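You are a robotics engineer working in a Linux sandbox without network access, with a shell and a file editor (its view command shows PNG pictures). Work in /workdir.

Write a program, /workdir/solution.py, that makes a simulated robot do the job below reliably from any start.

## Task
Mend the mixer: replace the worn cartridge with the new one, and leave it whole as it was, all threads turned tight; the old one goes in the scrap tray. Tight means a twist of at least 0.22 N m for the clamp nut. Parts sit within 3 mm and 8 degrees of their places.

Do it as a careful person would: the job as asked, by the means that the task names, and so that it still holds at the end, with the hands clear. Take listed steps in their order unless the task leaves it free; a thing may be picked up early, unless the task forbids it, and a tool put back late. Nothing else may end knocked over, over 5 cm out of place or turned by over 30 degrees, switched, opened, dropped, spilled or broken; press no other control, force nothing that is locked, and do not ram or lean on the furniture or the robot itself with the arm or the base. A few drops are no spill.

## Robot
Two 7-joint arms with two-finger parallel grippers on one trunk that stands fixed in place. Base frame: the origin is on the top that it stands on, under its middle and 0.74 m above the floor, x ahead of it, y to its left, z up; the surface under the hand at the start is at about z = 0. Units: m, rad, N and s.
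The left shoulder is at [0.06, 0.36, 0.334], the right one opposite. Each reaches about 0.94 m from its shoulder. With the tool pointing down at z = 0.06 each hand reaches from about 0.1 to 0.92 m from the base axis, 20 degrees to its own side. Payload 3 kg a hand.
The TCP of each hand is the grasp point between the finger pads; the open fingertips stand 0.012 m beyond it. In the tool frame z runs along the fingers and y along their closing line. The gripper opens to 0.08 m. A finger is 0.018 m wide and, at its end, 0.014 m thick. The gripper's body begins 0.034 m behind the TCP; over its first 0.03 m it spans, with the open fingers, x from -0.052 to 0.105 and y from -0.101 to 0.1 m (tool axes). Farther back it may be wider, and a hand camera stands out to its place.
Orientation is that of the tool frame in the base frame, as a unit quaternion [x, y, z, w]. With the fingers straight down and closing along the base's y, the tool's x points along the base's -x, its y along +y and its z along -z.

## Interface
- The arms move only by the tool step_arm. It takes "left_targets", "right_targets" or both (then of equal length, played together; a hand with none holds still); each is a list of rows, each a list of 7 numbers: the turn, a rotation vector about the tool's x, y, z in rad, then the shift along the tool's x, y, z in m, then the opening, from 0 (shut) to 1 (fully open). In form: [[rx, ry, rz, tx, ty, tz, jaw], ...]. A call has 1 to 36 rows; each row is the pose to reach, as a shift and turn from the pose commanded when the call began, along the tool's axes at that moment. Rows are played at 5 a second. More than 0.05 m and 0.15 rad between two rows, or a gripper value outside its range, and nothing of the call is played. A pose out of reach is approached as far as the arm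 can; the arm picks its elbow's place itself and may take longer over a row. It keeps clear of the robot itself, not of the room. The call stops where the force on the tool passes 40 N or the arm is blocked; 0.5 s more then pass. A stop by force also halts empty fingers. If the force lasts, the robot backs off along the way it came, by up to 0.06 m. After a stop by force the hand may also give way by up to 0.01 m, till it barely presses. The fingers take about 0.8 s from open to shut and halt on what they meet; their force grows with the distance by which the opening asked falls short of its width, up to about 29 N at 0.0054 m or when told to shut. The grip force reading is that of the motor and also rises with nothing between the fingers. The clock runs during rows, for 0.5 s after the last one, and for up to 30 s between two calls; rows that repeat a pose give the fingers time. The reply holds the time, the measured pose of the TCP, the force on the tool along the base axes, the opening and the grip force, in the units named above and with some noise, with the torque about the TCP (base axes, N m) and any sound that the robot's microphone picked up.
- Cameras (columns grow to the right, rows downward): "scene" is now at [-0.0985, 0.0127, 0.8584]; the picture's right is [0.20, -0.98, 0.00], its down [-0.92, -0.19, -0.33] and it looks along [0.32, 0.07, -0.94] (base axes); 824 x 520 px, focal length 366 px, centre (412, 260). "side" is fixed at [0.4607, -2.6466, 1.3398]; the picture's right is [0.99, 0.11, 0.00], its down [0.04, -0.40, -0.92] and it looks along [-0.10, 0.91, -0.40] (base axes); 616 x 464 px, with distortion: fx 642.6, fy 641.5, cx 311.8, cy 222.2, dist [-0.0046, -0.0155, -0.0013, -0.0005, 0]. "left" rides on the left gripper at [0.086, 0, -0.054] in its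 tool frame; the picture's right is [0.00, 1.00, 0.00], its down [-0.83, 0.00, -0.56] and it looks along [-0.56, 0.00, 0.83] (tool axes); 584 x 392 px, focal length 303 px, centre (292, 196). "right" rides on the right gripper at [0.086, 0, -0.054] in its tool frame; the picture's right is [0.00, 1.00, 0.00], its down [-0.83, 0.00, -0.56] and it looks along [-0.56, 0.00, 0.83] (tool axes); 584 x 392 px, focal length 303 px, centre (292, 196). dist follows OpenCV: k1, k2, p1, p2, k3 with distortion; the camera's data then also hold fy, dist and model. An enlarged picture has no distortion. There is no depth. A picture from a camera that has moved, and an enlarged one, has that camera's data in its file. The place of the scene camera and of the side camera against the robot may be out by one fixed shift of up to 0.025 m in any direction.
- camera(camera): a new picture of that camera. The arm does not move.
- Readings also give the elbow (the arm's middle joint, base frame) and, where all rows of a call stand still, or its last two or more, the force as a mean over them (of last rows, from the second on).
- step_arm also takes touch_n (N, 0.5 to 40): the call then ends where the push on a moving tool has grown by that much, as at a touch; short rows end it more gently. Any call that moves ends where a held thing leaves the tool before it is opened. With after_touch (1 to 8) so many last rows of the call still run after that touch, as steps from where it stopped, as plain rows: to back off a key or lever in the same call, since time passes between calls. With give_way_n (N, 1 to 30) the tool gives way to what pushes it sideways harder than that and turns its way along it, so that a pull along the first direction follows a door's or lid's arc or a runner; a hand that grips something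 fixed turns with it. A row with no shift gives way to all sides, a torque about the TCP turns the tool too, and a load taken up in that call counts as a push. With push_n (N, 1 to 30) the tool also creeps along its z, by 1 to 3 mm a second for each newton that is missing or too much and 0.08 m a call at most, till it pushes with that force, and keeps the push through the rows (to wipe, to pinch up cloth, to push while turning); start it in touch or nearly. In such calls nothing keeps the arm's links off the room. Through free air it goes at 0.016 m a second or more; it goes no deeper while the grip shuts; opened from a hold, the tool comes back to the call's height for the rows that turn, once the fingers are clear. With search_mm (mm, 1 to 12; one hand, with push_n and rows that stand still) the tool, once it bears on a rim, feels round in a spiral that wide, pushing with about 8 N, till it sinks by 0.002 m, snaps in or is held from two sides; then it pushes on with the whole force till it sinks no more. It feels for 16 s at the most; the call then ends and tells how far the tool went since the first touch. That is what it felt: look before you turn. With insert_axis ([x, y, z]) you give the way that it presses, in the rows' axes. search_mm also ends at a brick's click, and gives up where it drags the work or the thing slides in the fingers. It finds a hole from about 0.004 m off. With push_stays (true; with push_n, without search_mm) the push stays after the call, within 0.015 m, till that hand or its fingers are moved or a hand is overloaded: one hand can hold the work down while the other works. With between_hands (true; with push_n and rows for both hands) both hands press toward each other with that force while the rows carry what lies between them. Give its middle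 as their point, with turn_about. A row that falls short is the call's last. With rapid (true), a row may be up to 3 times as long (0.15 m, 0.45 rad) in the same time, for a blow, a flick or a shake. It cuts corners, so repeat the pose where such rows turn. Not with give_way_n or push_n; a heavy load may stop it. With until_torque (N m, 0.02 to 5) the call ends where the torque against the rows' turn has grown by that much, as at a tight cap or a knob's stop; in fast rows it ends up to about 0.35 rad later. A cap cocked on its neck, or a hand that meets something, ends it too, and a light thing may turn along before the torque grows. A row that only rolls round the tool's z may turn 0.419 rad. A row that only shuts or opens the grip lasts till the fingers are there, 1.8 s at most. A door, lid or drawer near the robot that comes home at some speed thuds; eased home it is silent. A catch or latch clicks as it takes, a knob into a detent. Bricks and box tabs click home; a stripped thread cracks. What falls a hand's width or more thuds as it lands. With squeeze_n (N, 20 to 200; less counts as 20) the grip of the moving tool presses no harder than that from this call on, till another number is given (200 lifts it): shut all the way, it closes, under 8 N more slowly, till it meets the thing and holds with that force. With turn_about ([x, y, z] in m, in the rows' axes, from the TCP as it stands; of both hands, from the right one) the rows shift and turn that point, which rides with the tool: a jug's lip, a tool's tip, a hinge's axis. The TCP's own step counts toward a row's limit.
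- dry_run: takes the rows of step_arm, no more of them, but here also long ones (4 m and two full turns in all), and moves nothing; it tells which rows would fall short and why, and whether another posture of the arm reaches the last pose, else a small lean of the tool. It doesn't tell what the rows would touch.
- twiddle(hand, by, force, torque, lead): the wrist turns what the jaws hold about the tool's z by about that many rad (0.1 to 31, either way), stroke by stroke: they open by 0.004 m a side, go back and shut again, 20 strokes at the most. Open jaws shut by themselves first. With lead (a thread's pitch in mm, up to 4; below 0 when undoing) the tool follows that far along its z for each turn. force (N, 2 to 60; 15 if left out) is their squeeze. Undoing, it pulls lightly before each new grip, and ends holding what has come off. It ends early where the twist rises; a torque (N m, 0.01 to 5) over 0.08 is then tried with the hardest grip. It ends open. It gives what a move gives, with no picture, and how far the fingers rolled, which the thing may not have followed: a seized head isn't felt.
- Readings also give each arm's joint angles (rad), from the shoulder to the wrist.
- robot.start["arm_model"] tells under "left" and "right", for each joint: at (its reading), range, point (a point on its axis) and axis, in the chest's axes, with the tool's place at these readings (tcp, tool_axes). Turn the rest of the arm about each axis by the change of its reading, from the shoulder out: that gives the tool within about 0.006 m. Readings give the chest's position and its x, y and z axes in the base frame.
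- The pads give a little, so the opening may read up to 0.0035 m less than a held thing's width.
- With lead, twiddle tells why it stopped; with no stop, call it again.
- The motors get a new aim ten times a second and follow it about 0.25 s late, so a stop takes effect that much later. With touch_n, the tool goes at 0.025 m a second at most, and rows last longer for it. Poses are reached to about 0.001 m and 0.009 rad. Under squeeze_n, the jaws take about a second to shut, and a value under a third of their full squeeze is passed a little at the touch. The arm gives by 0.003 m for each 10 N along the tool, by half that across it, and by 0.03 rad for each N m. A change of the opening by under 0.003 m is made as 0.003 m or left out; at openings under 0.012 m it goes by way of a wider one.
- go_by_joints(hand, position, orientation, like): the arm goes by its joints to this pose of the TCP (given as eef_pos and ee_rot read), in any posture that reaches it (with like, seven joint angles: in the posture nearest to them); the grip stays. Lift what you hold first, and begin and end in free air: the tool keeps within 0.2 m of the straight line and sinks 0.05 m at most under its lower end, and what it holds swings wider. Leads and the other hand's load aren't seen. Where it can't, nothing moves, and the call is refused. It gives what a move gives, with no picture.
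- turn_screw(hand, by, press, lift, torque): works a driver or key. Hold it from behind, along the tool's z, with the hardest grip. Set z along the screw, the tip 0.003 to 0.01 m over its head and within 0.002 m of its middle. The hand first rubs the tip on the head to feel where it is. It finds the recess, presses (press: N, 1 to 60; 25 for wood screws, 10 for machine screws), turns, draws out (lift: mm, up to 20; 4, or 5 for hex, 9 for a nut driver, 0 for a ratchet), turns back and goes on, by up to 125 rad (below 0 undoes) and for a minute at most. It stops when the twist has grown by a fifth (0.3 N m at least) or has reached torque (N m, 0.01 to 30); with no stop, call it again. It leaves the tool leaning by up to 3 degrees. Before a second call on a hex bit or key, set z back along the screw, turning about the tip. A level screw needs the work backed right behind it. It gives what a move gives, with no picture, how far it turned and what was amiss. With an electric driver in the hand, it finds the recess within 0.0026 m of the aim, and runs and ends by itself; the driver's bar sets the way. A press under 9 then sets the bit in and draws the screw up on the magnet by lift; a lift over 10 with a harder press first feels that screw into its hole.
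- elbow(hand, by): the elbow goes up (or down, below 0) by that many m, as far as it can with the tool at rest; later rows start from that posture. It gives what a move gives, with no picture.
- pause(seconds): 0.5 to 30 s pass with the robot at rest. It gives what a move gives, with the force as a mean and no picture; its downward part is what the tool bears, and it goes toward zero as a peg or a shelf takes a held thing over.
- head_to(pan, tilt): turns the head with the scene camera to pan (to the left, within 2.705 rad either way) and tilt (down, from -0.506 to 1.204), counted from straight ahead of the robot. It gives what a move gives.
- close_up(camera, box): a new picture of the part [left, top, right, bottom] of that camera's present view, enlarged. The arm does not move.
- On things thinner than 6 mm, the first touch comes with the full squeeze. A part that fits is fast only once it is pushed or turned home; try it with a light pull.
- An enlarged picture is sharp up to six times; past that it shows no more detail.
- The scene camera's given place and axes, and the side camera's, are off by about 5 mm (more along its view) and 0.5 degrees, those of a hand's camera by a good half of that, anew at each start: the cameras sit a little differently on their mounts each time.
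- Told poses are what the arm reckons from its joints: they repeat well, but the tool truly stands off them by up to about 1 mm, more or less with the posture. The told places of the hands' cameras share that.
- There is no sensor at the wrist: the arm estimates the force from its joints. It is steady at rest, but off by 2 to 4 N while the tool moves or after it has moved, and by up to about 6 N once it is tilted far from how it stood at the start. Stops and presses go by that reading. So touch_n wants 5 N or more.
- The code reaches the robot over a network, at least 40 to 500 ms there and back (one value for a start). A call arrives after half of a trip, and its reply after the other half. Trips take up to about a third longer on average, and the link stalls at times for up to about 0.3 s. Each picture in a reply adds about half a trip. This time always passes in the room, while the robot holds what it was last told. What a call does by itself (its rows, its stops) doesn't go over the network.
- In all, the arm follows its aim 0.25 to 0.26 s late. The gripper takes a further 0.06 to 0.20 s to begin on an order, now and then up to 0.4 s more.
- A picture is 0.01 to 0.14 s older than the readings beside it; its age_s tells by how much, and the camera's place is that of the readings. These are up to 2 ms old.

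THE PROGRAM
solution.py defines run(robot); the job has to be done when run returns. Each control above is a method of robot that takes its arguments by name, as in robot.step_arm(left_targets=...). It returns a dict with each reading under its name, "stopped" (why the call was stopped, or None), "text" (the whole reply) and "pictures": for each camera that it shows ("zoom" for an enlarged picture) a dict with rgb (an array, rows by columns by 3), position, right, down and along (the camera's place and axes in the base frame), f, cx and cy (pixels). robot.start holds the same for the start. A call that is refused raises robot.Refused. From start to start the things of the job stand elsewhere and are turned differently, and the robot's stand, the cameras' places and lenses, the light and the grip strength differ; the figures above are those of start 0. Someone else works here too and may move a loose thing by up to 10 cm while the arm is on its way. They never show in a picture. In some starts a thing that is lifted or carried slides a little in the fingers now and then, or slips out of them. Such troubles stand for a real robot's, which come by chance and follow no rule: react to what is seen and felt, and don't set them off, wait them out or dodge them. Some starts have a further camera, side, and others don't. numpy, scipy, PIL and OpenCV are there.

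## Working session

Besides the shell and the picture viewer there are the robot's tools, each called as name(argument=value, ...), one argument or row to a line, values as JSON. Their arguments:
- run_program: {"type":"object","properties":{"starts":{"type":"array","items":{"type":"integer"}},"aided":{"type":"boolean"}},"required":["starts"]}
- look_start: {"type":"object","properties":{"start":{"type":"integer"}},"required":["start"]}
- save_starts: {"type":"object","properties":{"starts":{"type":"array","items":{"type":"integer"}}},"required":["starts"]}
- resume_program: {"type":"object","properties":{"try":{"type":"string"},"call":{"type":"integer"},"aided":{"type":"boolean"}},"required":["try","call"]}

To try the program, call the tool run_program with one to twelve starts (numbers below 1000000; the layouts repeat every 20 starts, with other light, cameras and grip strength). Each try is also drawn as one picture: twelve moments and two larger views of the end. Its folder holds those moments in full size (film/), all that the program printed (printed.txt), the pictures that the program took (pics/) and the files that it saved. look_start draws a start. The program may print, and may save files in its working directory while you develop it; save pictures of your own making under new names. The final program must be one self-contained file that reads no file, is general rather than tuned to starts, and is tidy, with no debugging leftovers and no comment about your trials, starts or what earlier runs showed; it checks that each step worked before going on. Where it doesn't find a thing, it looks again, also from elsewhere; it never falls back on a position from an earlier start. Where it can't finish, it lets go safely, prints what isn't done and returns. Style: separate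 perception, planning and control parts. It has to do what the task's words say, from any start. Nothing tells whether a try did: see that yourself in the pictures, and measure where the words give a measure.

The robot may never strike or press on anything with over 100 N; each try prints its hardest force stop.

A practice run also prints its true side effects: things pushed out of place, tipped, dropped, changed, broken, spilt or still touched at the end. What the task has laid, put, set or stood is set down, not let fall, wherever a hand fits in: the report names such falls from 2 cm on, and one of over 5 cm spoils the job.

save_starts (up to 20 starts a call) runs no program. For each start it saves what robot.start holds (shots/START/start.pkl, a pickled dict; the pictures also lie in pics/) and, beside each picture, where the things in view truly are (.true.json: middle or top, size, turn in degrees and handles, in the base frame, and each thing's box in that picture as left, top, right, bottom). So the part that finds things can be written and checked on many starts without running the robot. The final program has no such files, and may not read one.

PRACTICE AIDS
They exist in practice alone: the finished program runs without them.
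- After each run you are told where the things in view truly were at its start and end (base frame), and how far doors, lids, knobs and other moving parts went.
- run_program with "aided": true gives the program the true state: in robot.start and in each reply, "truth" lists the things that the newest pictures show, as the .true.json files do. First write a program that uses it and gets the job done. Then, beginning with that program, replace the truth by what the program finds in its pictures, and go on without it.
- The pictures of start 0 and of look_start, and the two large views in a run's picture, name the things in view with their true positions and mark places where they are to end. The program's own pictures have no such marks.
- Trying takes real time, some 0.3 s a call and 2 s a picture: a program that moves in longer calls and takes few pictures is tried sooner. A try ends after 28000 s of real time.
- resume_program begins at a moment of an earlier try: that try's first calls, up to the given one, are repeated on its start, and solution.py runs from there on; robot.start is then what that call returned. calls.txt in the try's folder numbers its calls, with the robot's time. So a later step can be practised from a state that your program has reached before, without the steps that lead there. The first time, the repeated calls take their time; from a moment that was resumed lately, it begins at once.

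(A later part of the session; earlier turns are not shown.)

```bash
cd /workdir && cp solution.py old/sol_021.py && ./lg 021_start1 | grep -vE "is_bare|find_in_hand m0.[4-9]|check_hold|TOUCH|find_again [a-z]+ m0.[4-9]" | head -84 | cut -c1-170
```

```text
## 021_start1
 8 19.4 = go right [197.9 107.1 210. ] twist,pitch,roll [29. -0. 0.]
 11 23.8 = go right [183. 97.9 210. ] twist,pitch,roll [-60. -0. 0.]
 15 30.4 = go right [183. 97.9 210. ] twist,pitch,roll [97. -0. 0.]
 16 30.4 = calibrate [1.5 1.8 2.5] [ 4.3 1.9 -1.5] mixer [182.8 100.3 0. ] 179.8 at[182.8 100.3 88. ] tilt 0 ERR[0.8 0.3 0. ] (true tilt 0)
 16 30.4 > survey
 20 39.2 = find_tray m0.52(0.52,0.94,1.00) [ 103.1 -131.4 0. ] true [0.101, -0.131, 0.004]
 21 39.2 = find_anywhere new m0.55 [175. -29. 0.] t1 | m0.17 [187. 109. 94.] t31 TRUE [0.174, -0.03, 0.036] 0
 21 39.2 > set_aside lever
 24 51.8 = go right [182.8 100.3 139. ] twist,pitch,roll [65. -0. 0.]
 30 62.0 . step_arm heard: pop [182.9 99.9 152.1] [0.2, 2.5, 0.1] 
 32 63.4 > put_on_bench
 34 67.0 = go right [259.6 240.1 15.9] twist,pitch,roll [57. 1. 0.]
 41 77.0 > set_aside sleeve
 43 80.3 = go right [182.8 100.3 106. ] twist,pitch,roll [25. -0. -0.]
 49 90.3 . step_arm heard: pop [182. 100. 119.4] [0.0, 1.2, -1.3] 
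 51 92.3 > put_on_bench
 54 100.2 = go right [ 399.9 -199.8 17.7] twist,pitch,roll [-35. 0. 0.]
 61 110.4 > set_aside nut
 64 117.8 = go right [182.8 100.3 106.5] twist,pitch,roll [15. -0. 0.]
 69 190.0 . twiddle fingers rolled: -16.93 [182.3 100.2 110. ] [-0.5, 1.4, -0.6] [-0.005, 0.705, 1.241, 2.4, -1.054, 0.792, -3.389]
 70 207.4 . twiddle it has come off its thread and is still held fingers rolled: -3.142 [182.1 100.4 115.4] [-0.1, 0.7, -1.4] [-0.021, 0.7, 1.26, 2.4, -1.04, 0.799, -3.39
 72 210.1 > unwind
 74 218.8 . go_by_joints [181.6 100.9 330.4] [-0.4, 0.9, -0.7] [1.251, -0.208, 0.059, 2.307, 0.012, 1.042, -0.01]
 74 218.8 > pick_up nut
 76 221.9 = go right [182.8 100.3 110.5] twist,pitch,roll [-15. -0. 0.]
 85 234.0 > put_on_bench
 88 242.2 . step_arm stopped in row 9 (right hand): the arm was blocked (forearm on something outside); the commanded pose is now t [ 525.5 -198.3 104.2] [-1.4, 0.7, -1.9
 88 242.2 !! go the right hand was stopped: stopped in row 9 (right hand): the arm was blocked (forearm on something outside); the commanded pose is now the measured one
 88 242.2 > recover
 91 246.7 > put_on_bench
 93 249.2 = go right [ 519.2 -200.2 15.3] twist,pitch,roll [-26. 1. -0.]
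 96 250.7 . step_arm {'touch_n': 12.0} stopped in row 3 (right hand): the arm was blocked (forearm on something outside); the commanded pose is now t [ 523.9 -198.8 93.5]
 96 250.7 !! put_on_bench the right hand was stopped: stopped in row 3 (right hand): the arm was blocked (forearm on something outside); the commanded pose is now the mea
 97 251.9 . step_arm {'touch_n': 7.0} stopped in row 3 (right hand): the arm was blocked (forearm on something outside); the commanded pose is now t [ 527.3 -195.8 93.3] 
 97 251.9 !! recover the right hand was stopped: stopped in row 3 (right hand): the arm was blocked (forearm on something outside); the commanded pose is now the measured
 97 251.9 > set_aside nut
 97 251.9 > hunt nut [182.8 100.3 107. ]
 100 259.3 = go right [182.8 100.3 240. ] twist,pitch,roll [30. -0. 0.]
 101 259.3 = find_anywhere nut m0.59 [304. 252. 24.] t91 | m0.39 [282. 322. 24.] t90 | m0.20 [178. 94. 100.] t13 TRUE [0.183, 0.099, 0.236] 0
 101 259.3 > inspect nut [312. 244.6 23.9]
 103 266.6 = go right [312. 244.6 106. ] twist,pitch,roll [45. -0. -0.]
 104 266.6 = examine nut 1 m0.06 at[324.9 266.2 23.6] tilt 89 ERR[ 12.9 22.2 -67.4] (true tilt 0)
 104 266.6 = inspect None
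 104 266.6 > inspect nut [292.3 317.5 23.8]
 106 270.4 = go right [292.3 317.5 106. ] twist,pitch,roll [49. -0. -0.]
 107 270.4 = examine nut 1 m0.03 at[325. 332.2 23.8] tilt 90 ERR[ 33. 14.2 -66.2] (true tilt 0)
 107 270.4 = inspect None
 107 270.4 > survey
 108 270.4 . dry_run (row 5: the arm would meet the other arm; short by 0.014 m and 0.0 rad; another posture of the arm reaches the
   (+3 dry)
 111 270.4 > unwind
 112 275.0 . step_arm right hand out of reach, approached as far as the arm can: row 8 (row 8: the arm would meet the other arm; short by 0.021 m and 0.0 rad) [292.8 318.
 112 275.0 !! unwind the right arm fell short
 112 275.0 > recover
 114 277.9 . step_arm right hand out of reach, approached as far as the arm can: row 1 (row 1: the arm would meet the other arm; short by 0.011 m and 0.0 rad) [292.8 318.
 120 298.0 > set_aside nut
 120 298.0 > inspect nut [294.2 319.4 10.9]
 122 299.3 = go right [294.2 319.4 106. ] twist,pitch,roll [48. -0. -0.]
 123 299.3 = examine nut 1 m0.58 at[293.2 318.7 0.3] tilt 0 ERR[ 0.2 -0.3 0.3] (true tilt 0)
 123 299.3 = inspect at[293.2 318.7 0.3] tilt 0 ERR[ 0.2 -0.3 0.3] (true tilt 0)
 123 299.3 > set_aside ring
 125 303.6 = go right [182.8 100.3 114.5] twist,pitch,roll [25. -0. -0.]
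 133 315.4 > put_on_bench
 136 323.7 = go right [ 499.6 -200.3 15.2] twist,pitch,roll [-25. -1. -0.]
 143 333.9 > scrap
 143 333.9 > survey
 147 340.0 = find_tray m0.52(0.52,0.94,1.00) [ 103.3 -131.4 0. ] true [0.101, -0.131, 0.004]
 150 349.9 = go right [182.8 100.3 117. ] twist,pitch,roll [25. -0. -0.]
 158 361.0 > put_on_bench
 160 364.6 = go right [239.5 -19.8 49.2] twist,pitch,roll [62. 2. 0.]
 167 374.9 > survey
 171 382.9 = find_tray m0.52(0.52,0.94,1.00) [ 103.1 -131.5 0. ] true [0.101, -0.131, 0.004]
 171 382.9 > pick_up old
 174 392.5 = go left [239.2 -19.7 49. ] twist,pitch,roll [24. -0. 0.]
 177 399.8 = go left [275.1 138.6 270. ] twist,pitch,roll [-112. -0. -0.]
 180 401.2 = go left [275.1 138.6 270. ] twist,pitch,roll [-112. -0. -0.]
 181 401.2 = calibrate [1.7 2.6 8.2] [ 6. 1.6 -1. ] mixer [182.8 100.3 0. ] 179.8 at[182.8 100.3 88. ] tilt 0 ERR[-217.2 299.3 88. ] (true tilt 0)
 184 409.3 = go left [239.2 -19.7 49. ] twist,pitch,roll [24. -0. 0.]
 192 419.1 = find_in_hand m0.18(0.19,0.71,0.85) NOT SEEN
 192 419.1 > put_in_tray
 194 422.4 = go left [ 103. -131.1 53.2] twist,pitch,roll [10. -0. 0.]
 195 422.4 = find_tray m0.40(0.40,0.83,0.91) [ 108.4 -126.9 -0. ] true None
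 196 422.4 = find_in_hand m0.19(0.19,0.82,0.87) NOT SEEN
```

View /workdir/runs/021_start1/film.png

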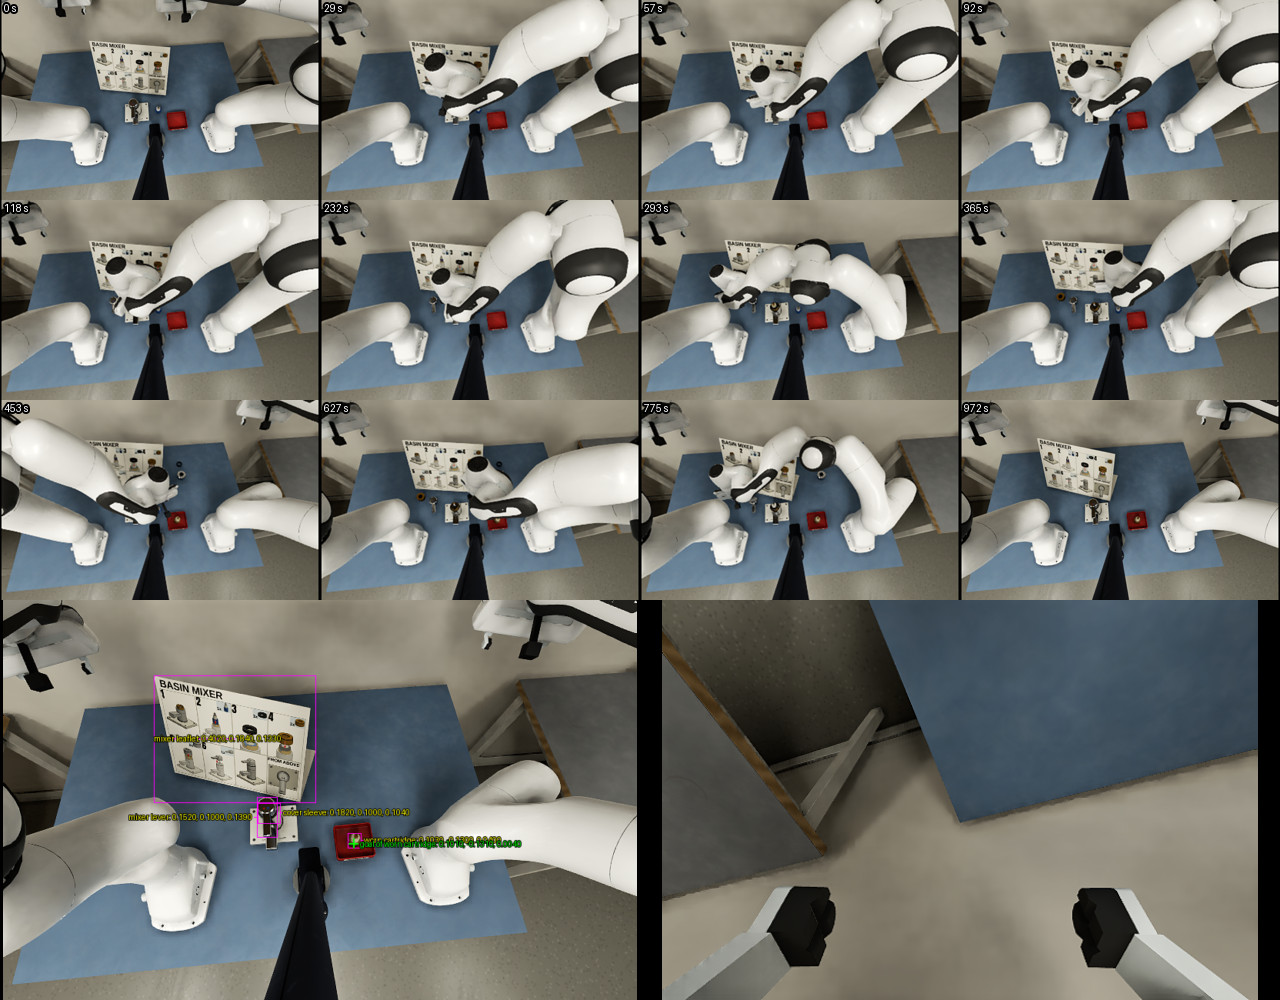

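```bash
cd /workdir; wc -l src/*.py; cat build.sh; cat lg
```

```text
   26 src/10_head.py
  217 src/20_geometry.py
  155 src/25_things.py
  184 src/30_view.py
  111 src/35_search.py
  122 src/38_find.py
  121 src/39_eyes.py
  160 src/40_reach.py
  209 src/45_plan.py
  126 src/50_control.py
  338 src/60_hands.py
  252 src/70_job.py
 2021 total
#!/bin/bash
cd /workdir
python3 - "$@" <<'P'
import sys,glob
fs=sorted(glob.glob('src/*.py'))+sys.argv[1:]
open('solution.py','w').write('\n\n\n'.join(open(f).read().strip('\n') for f in fs)+'\n')
P
python3 -c "import ast;ast.parse(open('solution.py').read())" && wc -l solution.py
#!/bin/bash
# lg RUNGLOB [pattern] : filtered log
for d in /workdir/runs/$1; do echo "## $(basename $d)"; if [ -n "$2" ]; then grep -E "$2" $d/log.txt; else cat $d/log.txt; fi | sed 's/  */ /g' | cut -c1-${W:-190} | awk '{k=($4=="dry_run"); if(k&&p){c++}else{if(c)print "   (+"c" dry)"; c=0; print}; p=k}'; done
```

```bash
cd /workdir; cat src/10_head.py src/20_geometry.py src/25_things.py
```

```text
"""Replace the worn cartridge of a basin mixer with the new one.

The mixer is taken apart from the top (lever, cover sleeve, clamp nut, pressure
ring), the worn cartridge goes into the scrap tray, and the mixer is built up
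again round the new cartridge in the order of its leaflet.

Lengths are in metres and angles in radians, in the robot's base frame.
"""
import heapq
from contextlib import suppress
from dataclasses import dataclass, field, replace
from functools import cached_property, lru_cache, partial

import cv2
import numpy as np
from scipy import ndimage
from scipy.spatial import ConvexHull
from scipy.spatial.transform import Rotation


class Trouble(Exception):
    """A step did not work."""


class Slipped(Trouble):
    """The part has left the fingers."""
# =============================================================================
# Geometry: poses and the shapes of the things
# =============================================================================

UP = np.array([0.0, 0.0, 1.0])


def wrap(angle):
    return (angle + np.pi) % (2 * np.pi) - np.pi


def unit(angle):
    """Level unit vectors with these bearings."""
    return np.stack([np.cos(angle), np.sin(angle), np.zeros_like(angle)], -1)


def bearing(vector):
    return float(np.arctan2(vector[1], vector[0]))


def turn(vector):
    return Rotation.from_rotvec(vector).as_matrix()


def turn_between(axes, other):
    """The rotation vector that takes the one set of axes to the other."""
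    return Rotation.from_matrix(other @ axes.T).as_rotvec()


@dataclass(frozen=True)
class Pose:
    origin: np.ndarray
    axes: np.ndarray

    @staticmethod
    def level(origin, heading=0.0):
        return Pose(np.array(origin, float), turn(heading * UP))

    @property
    def heading(self):
        return bearing(self.axes[:, 0])

    @property
    def tilt(self):
        return float(np.arccos(np.clip(self.axes[2, 2], -1, 1)))

    def __matmul__(self, other):
        return Pose(self.outer(other.origin), self.axes @ other.axes)

    def inverse(self):
        return Pose(-self.origin @ self.axes, self.axes.T)

    def outer(self, points):
        return self.origin + np.asarray(points) @ self.axes.T

    def inner(self, points):
        return (np.asarray(points) - self.origin) @ self.axes

    def shifted(self, offset):
        return Pose(self.origin + offset, self.axes)

    def turned(self, vector, about=None):
        about = self.origin if about is None else about
        rotation = turn(vector)
        return Pose(about + rotation @ (self.origin - about), rotation @ self.axes)


def crossing(starts, rays, low, high):
    """Where rays enter and leave a box, as shares of their length."""
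    rays = np.where(np.abs(rays) < 1e-9, 1e-9, rays)
    first, second = (low - starts) / rays, (high - starts) / rays
    return (np.maximum(np.minimum(first, second).max(-1), 0.0),
            np.minimum(np.maximum(first, second).min(-1), 1.0))


def outside(beyond):
    """The signed distance to a box or a post, from how far points lie beyond each of its faces."""
    return np.linalg.norm(np.maximum(beyond, 0), axis=-1) + np.minimum(beyond.max(-1), 0)


def spread(low, high, spacing):
    """Evenly spaced values in the middles of the pieces between low and high."""
    count = max(1, int(np.linalg.norm(np.subtract(high, low)) / spacing))
    return low + np.multiply.outer((np.arange(count) + 0.5) / count, np.subtract(high, low))


def lattice(*axes):
    return np.stack(np.meshgrid(*axes, indexing="ij"), -1).reshape(-1, len(axes)).astype(float)


class Block:
    """A box, leaning about y if asked."""

    def __init__(self, low, high, lean=0.0):
        low, high = np.array(low, float), np.array(high, float)
        self.pose, self.half = Pose((low + high) / 2, turn([0, lean, 0])), (high - low) / 2

    def edges(self, spacing):
        """Points on the edges and the edges' directions, one pair of arrays for each axis."""
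        for along in np.flatnonzero(self.half > 0):
            points = lattice(*[spread(-half, half, spacing) if axis == along
                               else np.unique([-half, half])
                               for axis, half in enumerate(self.half)])
            yield self.pose.outer(points), np.tile(self.pose.axes[:, along], (len(points), 1))

    def faces(self, spacing):
        """Points on the faces and the faces' normals."""
        for across in range(3):
            for sign in (1, -1):
                points = lattice(*[[sign * half] if axis == across else spread(-half, half, spacing)
                                   for axis, half in enumerate(self.half)])
                yield (self.pose.outer(points),
                       np.tile(sign * self.pose.axes[:, across], (len(points), 1)))

    def hides(self, points, eye):
        local, core = self.pose.inner(points), np.maximum(self.half - 0.0002, 0)
        enter, leave = crossing(local, self.pose.inner(eye) - local, -core, core)
        return enter < leave

    def distance(self, points):
        return outside(np.abs(self.pose.inner(points)) - self.half)


def stacked(pairs):
    return [np.vstack(column) for column in zip(*pairs)]


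class Shape:
    """A body of revolution round z, with blocks on it and round marks on its level faces.

    profile: (radius, height) corners, anticlockwise. marks: (x, y, z, radius).
    tints: (height, colour) pairs, lowest first: the colour up to that height.
    """
    GRAIN = 0.0002

    def __init__(self, profile=(), blocks=(), marks=(), tints=((1.0, "chrome"),), spacing=0.002):
        self.profile = np.array(profile, float).reshape(-1, 2)
        self.sides = list(zip(self.profile, np.roll(self.profile, -1, 0)))
        self.blocks, self.tints, self.spacing = blocks, tints, spacing
        lines = [line for block in blocks for line in block.edges(spacing)]
        for *middle, radius in [(0, 0, z, r) for r, z in self.profile if r > 0] + list(marks):
            angles = spread(0.0, 2 * np.pi, min(spacing / radius, 0.6))
            lines.append((middle + radius * unit(angles), unit(angles + np.pi / 2)))
        self.points, self.tangents = stacked(lines)
        self.low, self.high = self.points.min(0), self.points.max(0)
        self.middle = (self.low + self.high) / 2

    @cached_property
    def section(self):
        """The profile as a raster, and the (radius, height) of its first cell."""
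        corner = np.array([0.0, self.profile[:, 1].min()]) - 2 * self.GRAIN
        cells = np.round((self.profile - corner) / self.GRAIN).astype(np.int32)
        cells[self.profile[:, 0] == 0, 0] = -1
        filled = cv2.fillPoly(np.zeros(cells.max(0)[::-1] + 3, np.uint8), [cells], 1)
        return cv2.erode(filled, np.ones((5, 5), np.uint8)).astype(bool), corner

    @cached_property
    def skin(self):
        """Points on the surface, their normals and their colours."""
        spacing = 2 * self.spacing
        faces = [face for block in self.blocks for face in block.faces(spacing)]
        for start, end in self.sides:
            length = np.linalg.norm(end - start)
            if length >= 0.003 and max(start[0], end[0]) > 0:
                inward, up = (end - start) / length
                for radius, height in spread(start, end, spacing):
                    out = unit(spread(0.0, 2 * np.pi, spacing / radius))
                    faces.append((radius * out + height * UP, up * out - inward * UP))
        points, normals = stacked(faces)
        tops, colours = zip(*self.tints)
        return points, normals, np.array(colours)[np.searchsorted(tops, points[:, 2])]

    def contours(self, eye):
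        """The lines along which the round sides turn away from the eye."""
        for (r0, z0), (r1, z1) in self.sides:
            if z1 - z0 < 0.004 or r0 == 0:
                continue
            cosine = (r0 + (r1 - r0) / (z1 - z0) * (eye[2] - z0)) / (np.hypot(*eye[:2]) + 1e-6)
            for sign in (1, -1) if abs(cosine) < 1 else ():
                out = unit(bearing(eye) + sign * np.arccos(cosine))
                start, end = r0 * out + z0 * UP, r1 * out + z1 * UP
                points = spread(start, end, self.spacing)
                yield points, np.tile((end - start) / np.linalg.norm(end - start), (len(points), 1))

    def outline(self, eye):
        """Points on the edges that show from the eye, and the edges' directions there."""
        points, tangents = stacked([(self.points, self.tangents), *self.contours(eye)])
        shown = ~self.hides(points, eye)
        return points[shown], tangents[shown]

    def hides(self, points, eye):
        """Which of these points the shape hides from the eye, all in its own frame."""
        hidden = np.zeros(len(points), bool)
        for block in self.blocks:
            hidden |= block.hides(points, eye)
        if self.sides:
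            (_, foot), (radius, top) = self.profile.min(0), self.profile.max(0)
            enter, leave = crossing(points, eye - points, np.array([-radius, -radius, foot]),
                                    np.array([radius, radius, top]))
            met = np.flatnonzero(enter < leave)
            shares = enter[met, None] + (leave - enter)[met, None] * np.linspace(0, 1, 28) ** 1.5
            steps = points[met, None] + shares[..., None] * (eye - points[met])[:, None]
            section, corner = self.section
            column = np.rint((np.hypot(steps[..., 0], steps[..., 1]) - corner[0]) / self.GRAIN)
            row = np.rint((steps[..., 2] - corner[1]) / self.GRAIN)
            hidden[met] |= section[row.astype(int),
                                   np.minimum(column.astype(int), section.shape[1] - 1)].any(1)
        return hidden

    def distance(self, points):
        """How far the points are from the shape, with its hollows taken as filled."""
        gaps = [block.distance(points) for block in self.blocks]
        radii = np.hypot(points[:, 0], points[:, 1])
        gaps += [outside(np.stack([radii - max(r0, r1),
                                   np.abs(points[:, 2] - (z0 + z1) / 2) - (z1 - z0) / 2], -1))
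                 for (r0, z0), (r1, z1) in self.sides if z1 > z0]
        return np.min(gaps, 0)
@dataclass(frozen=True)
class Part:
    """A part of the mixer. Heights count from its foot; its x points along its handle or tab."""
    title: str
    shape: Shape
    seat: float          # height of its foot in the whole mixer
    entry: float         # height of its foot where it meets what it is fitted over
    grip: float          # where the TCP holds it along its axis
    waists: tuple        # and where from other directions
    width: float         # how wide it is there
    topple: float = 0.7  # the tilt from which it surely drops back on its foot
    keyed: bool = False  # its x must point along the spout

    @property
    def radius(self):
        return self.shape.profile[:, 0].max()

    @property
    def height(self):
        return self.shape.high[2]

    def lowest(self, pose):
        return pose.outer(self.shape.points)[:, 2].min()


def cartridge(body, stem):
    return Shape([(0, 0), (0.0175, 0), (0.0175, 0.0315), (0.012, 0.0315), (0.012, 0.052),
                  (0.0105, 0.054), (0, 0.054)], [STEM, TAB],
                 tints=((0.032, body), (0.0545, "pale"), (1.0, stem)), spacing=0.0015)


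STEM = Block((-0.0045, -0.0045, 0.054), (0.0045, 0.0045, 0.0705))
TAB = Block((0.0165, -0.0026, 0.0265), (0.0207, 0.0026, 0.0315))
HANDLE = Block((0.018, -0.0098, 0.021), (0.0825, 0.0098, 0.0262), lean=-0.133)
PARTS = {
    "lever": Part("lever", Shape(
        [(0, 0), (0.0235, 0), (0.0235, 0.0238), (0.0198, 0.027), (0, 0.027)], [HANDLE],
        [(0.008, side * 0.005, 0.0271, 0.0024) for side in (1, -1)]),
        0.123, 0.140, 0.016, (0.012, 0.006), 0.048, keyed=True),
    "sleeve": Part("cover sleeve", Shape(
        [(0.0254, 0), (0.027, 0), (0.027, 0.03), (0.025, 0.032), (0.014, 0.032), (0.014, 0.029),
         (0.0254, 0.029)]), 0.088, 0.116, 0.018, (0.016, 0.008), 0.054),
    "nut": Part("clamp nut", Shape(
        [(0.0213, 0), (0.0238, 0), (0.0238, 0.0218), (0.013, 0.022), (0.013, 0.019),
         (0.0213, 0.019)], tints=((1.0, "brass"),)), 0.092, 0.111, 0.0145, (0.011, 0.005), 0.048),
    "ring": Part("pressure ring", Shape(
        [(0.0129, 0), (0.0185, 0), (0.0185, 0.01), (0.0129, 0.01)], tints=((1.0, "black"),),
        spacing=0.0015), 0.100, 0.123, 0.0145, (0.005, 0.008), 0.037),
    "old": Part("worn cartridge", cartridge("brass", "brass"),
                0.068, 0.100, 0.049, (0.046, 0.05), 0.024, topple=0.3),
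    "new": Part("new cartridge", cartridge("blue", "grey"),
                0.068, 0.100, 0.049, (0.046, 0.05), 0.024, topple=0.3, keyed=True),
}

STEM_ALONE, TAB_ALONE = (Shape(blocks=[block], spacing=0.0008) for block in (STEM, TAB))
STACK = ("ring", "nut", "sleeve", "lever")   # what sits over the cartridge, lowest first

PLATE_TOP, TRAY_FLOOR, TRAY_RIM = 0.010, 0.004, 0.028
SCREWS = [(x, y, 0.0112, 0.0045) for x in (-0.038, 0.05) for y in (-0.058, 0.058)]
PLATE_FACE = Block((-0.0502, -0.0702, 0.0085), (0.0625, 0.0702, 0.0085))
SPOUT = Block((0.02, -0.0154, 0.0546), (0.0972, 0.0154, 0.0652), lean=-0.149)
PLATE = Shape(blocks=[PLATE_FACE], marks=SCREWS, tints=((1.0, "pale"),), spacing=0.003)
BODY = Shape([(0, 0.01), (0.0267, 0.01), (0.0267, 0.088), (0.0208, 0.088), (0.0208, 0.1),
              (0.0178, 0.1), (0.0178, 0.068), (0, 0.068)], [SPOUT],
             tints=((0.0885, "chrome"), (1.0, "brass")))
WHOLE_MIXER = Shape(
    [(0, 0.01), (0.0267, 0.01), (0.027, 0.118), (0.0235, 0.12), (0.0235, 0.1468), (0.0198, 0.15),
     (0, 0.15)],
    [PLATE_FACE, SPOUT, Block((0.018, -0.0098, 0.144), (0.0825, 0.0098, 0.1492), lean=-0.133)],
    SCREWS, tints=((0.009, "pale"), (1.0, "chrome")), spacing=0.004)
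TRAY = Shape(blocks=[Block((-0.055, -0.05, 0), (0.055, 0.05, TRAY_FLOOR))]
             + [Block((x, -0.05, 0), (x + 0.003, 0.05, TRAY_RIM)) for x in (-0.055, 0.052)]
             + [Block((-0.055, y, 0), (0.055, y + 0.003, TRAY_RIM)) for y in (-0.05, 0.047)],
             tints=((1.0, "red"),), spacing=0.006)
LEAFLET = Shape(blocks=[Block((-0.08, -0.21, 0.1335), (0.22, 0.21, 0.1335), lean=-1.083)],
                tints=((1.0, "pale"),), spacing=0.012)

# What stands in the hands' way, where that is more than what the pictures show of it
PLATE_BULK = Shape(blocks=[Block((-0.051, -0.071, 0), (0.063, 0.071, PLATE_TOP))], spacing=0.05)
LEAFLET_BULK = Shape(blocks=[Block((-0.08, -0.21, 0.126), (0.225, 0.21, 0.137), lean=-1.083),
                             Block((0, -0.21, 0), (0.193, 0.21, 0.01))], spacing=0.05)
STRANGER = Shape([(0, 0), (0.035, 0), (0.035, 0.072), (0, 0.072)], spacing=0.02)
MAST = Shape([(0, 0), (0.05, 0), (0.05, 0.9), (0, 0.9)], spacing=0.02)
ARM_COLUMN = Shape([(0, 0), (0.095, 0), (0.095, 0.22), (0.13, 0.22), (0.13, 0.45), (0, 0.45)],
                   spacing=0.02)
SHOULDERS = {"left": np.array([0.06, 0.36, 0.0]), "right": np.array([0.06, -0.36, 0.0])}
TRUNK = [(MAST, Pose.level([0, 0, 0]))] + [(ARM_COLUMN, Pose.level(at)) for at in SHOULDERS.values()]


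# The hand, in the tool frame
HAND_CAMERA = np.array([0.086, 0.0, -0.054])
HAND = Shape(blocks=[Block((-0.022, -0.104, -0.06), (0.022, 0.104, -0.034)),
                     Block((-0.032, -0.104, -0.12), (0.032, 0.104, -0.06)),
                     Block((0.02, -0.015, -0.075), (0.106, 0.015, -0.034)),
                     Block((-0.055, -0.03, -0.11), (-0.03, 0.03, -0.045))], spacing=0.013)
WRIST = Shape(blocks=[Block((-0.05, -0.06, -0.27), (0.05, 0.06, -0.12))], spacing=0.03)


@lru_cache(maxsize=64)
def fingers(opening):
    """The two fingers in the tool frame."""
    gap, blocks = opening / 2, []
    for inner, outer, half, top, tip in ((0.0, 0.015, 0.0095, -0.012, 0.012),
                                         (0.005, 0.028, 0.011, -0.034, -0.012)):
        blocks += [Block((-half, gap + inner, top), (half, gap + outer, tip)),
                   Block((-half, -gap - outer, top), (half, -gap - inner, tip))]
    return Shape(blocks=blocks, spacing=0.006)


@dataclass
class World:
    """What is known about the bench."""
    mixer: Pose = None                             # on its axis at bench level, x along the spout
    tray: Pose = None
    leaflet: Pose = None                           # middle of its foot edge, x pointing into it
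    fitted: list = field(default_factory=list)     # parts on their seats, lowest first
    loose: dict = field(default_factory=dict)      # the poses of the other parts, where known
    strangers: list = field(default_factory=list)  # places found taken by something not yet named
    bench: np.ndarray = None                       # map of the bench top
    bare: np.ndarray = None                        # map of the distance from what is not bare bench

    @property
    def summit(self):
        """The height of the mixer as it stands."""
        return max([BODY.high[2]] + [PARTS[name].seat + PARTS[name].height for name in self.fitted])

    def seat(self, name):
        return self.mixer.shifted(PARTS[name].seat * UP)

    def things(self, fixtures, but):
        poses = {**{name: self.seat(name) for name in self.fitted}, **self.loose}
        things = {**{name: (PARTS[name].shape, pose) for name, pose in poses.items()}, **fixtures}
        return [thing for name, thing in things.items() if name not in but and thing[1] is not None]

    def sights(self, *but):
        """The (shape, pose) pairs that show in pictures."""
        fixtures = {"plate": (PLATE, self.mixer), "body": (BODY, self.mixer),
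                    "tray": (TRAY, self.tray), "leaflet": (LEAFLET, self.leaflet)}
        return self.things(fixtures, but)

    def obstacles(self, *but):
        """The (shape, pose) pairs that a hand has to keep clear of."""
        fixtures = {"plate": (PLATE_BULK, self.mixer), "body": (BODY, self.mixer),
                    "tray": (TRAY, self.tray), "leaflet": (LEAFLET_BULK, self.leaflet)}
        return (self.things(fixtures, but) + TRUNK
                + [(STRANGER, Pose.level(place)) for place in self.strangers])

    def floor(self, point):
        """The height of what lies under this point."""
        for shape, pose, height in ((PLATE_BULK, self.mixer, PLATE_TOP), (TRAY, self.tray, TRAY_FLOOR)):
            if pose is not None:
                local = pose.inner(point)[:2]
                if (local > shape.low[:2]).all() and (local < shape.high[:2]).all():
                    return height
        return 0.0
```

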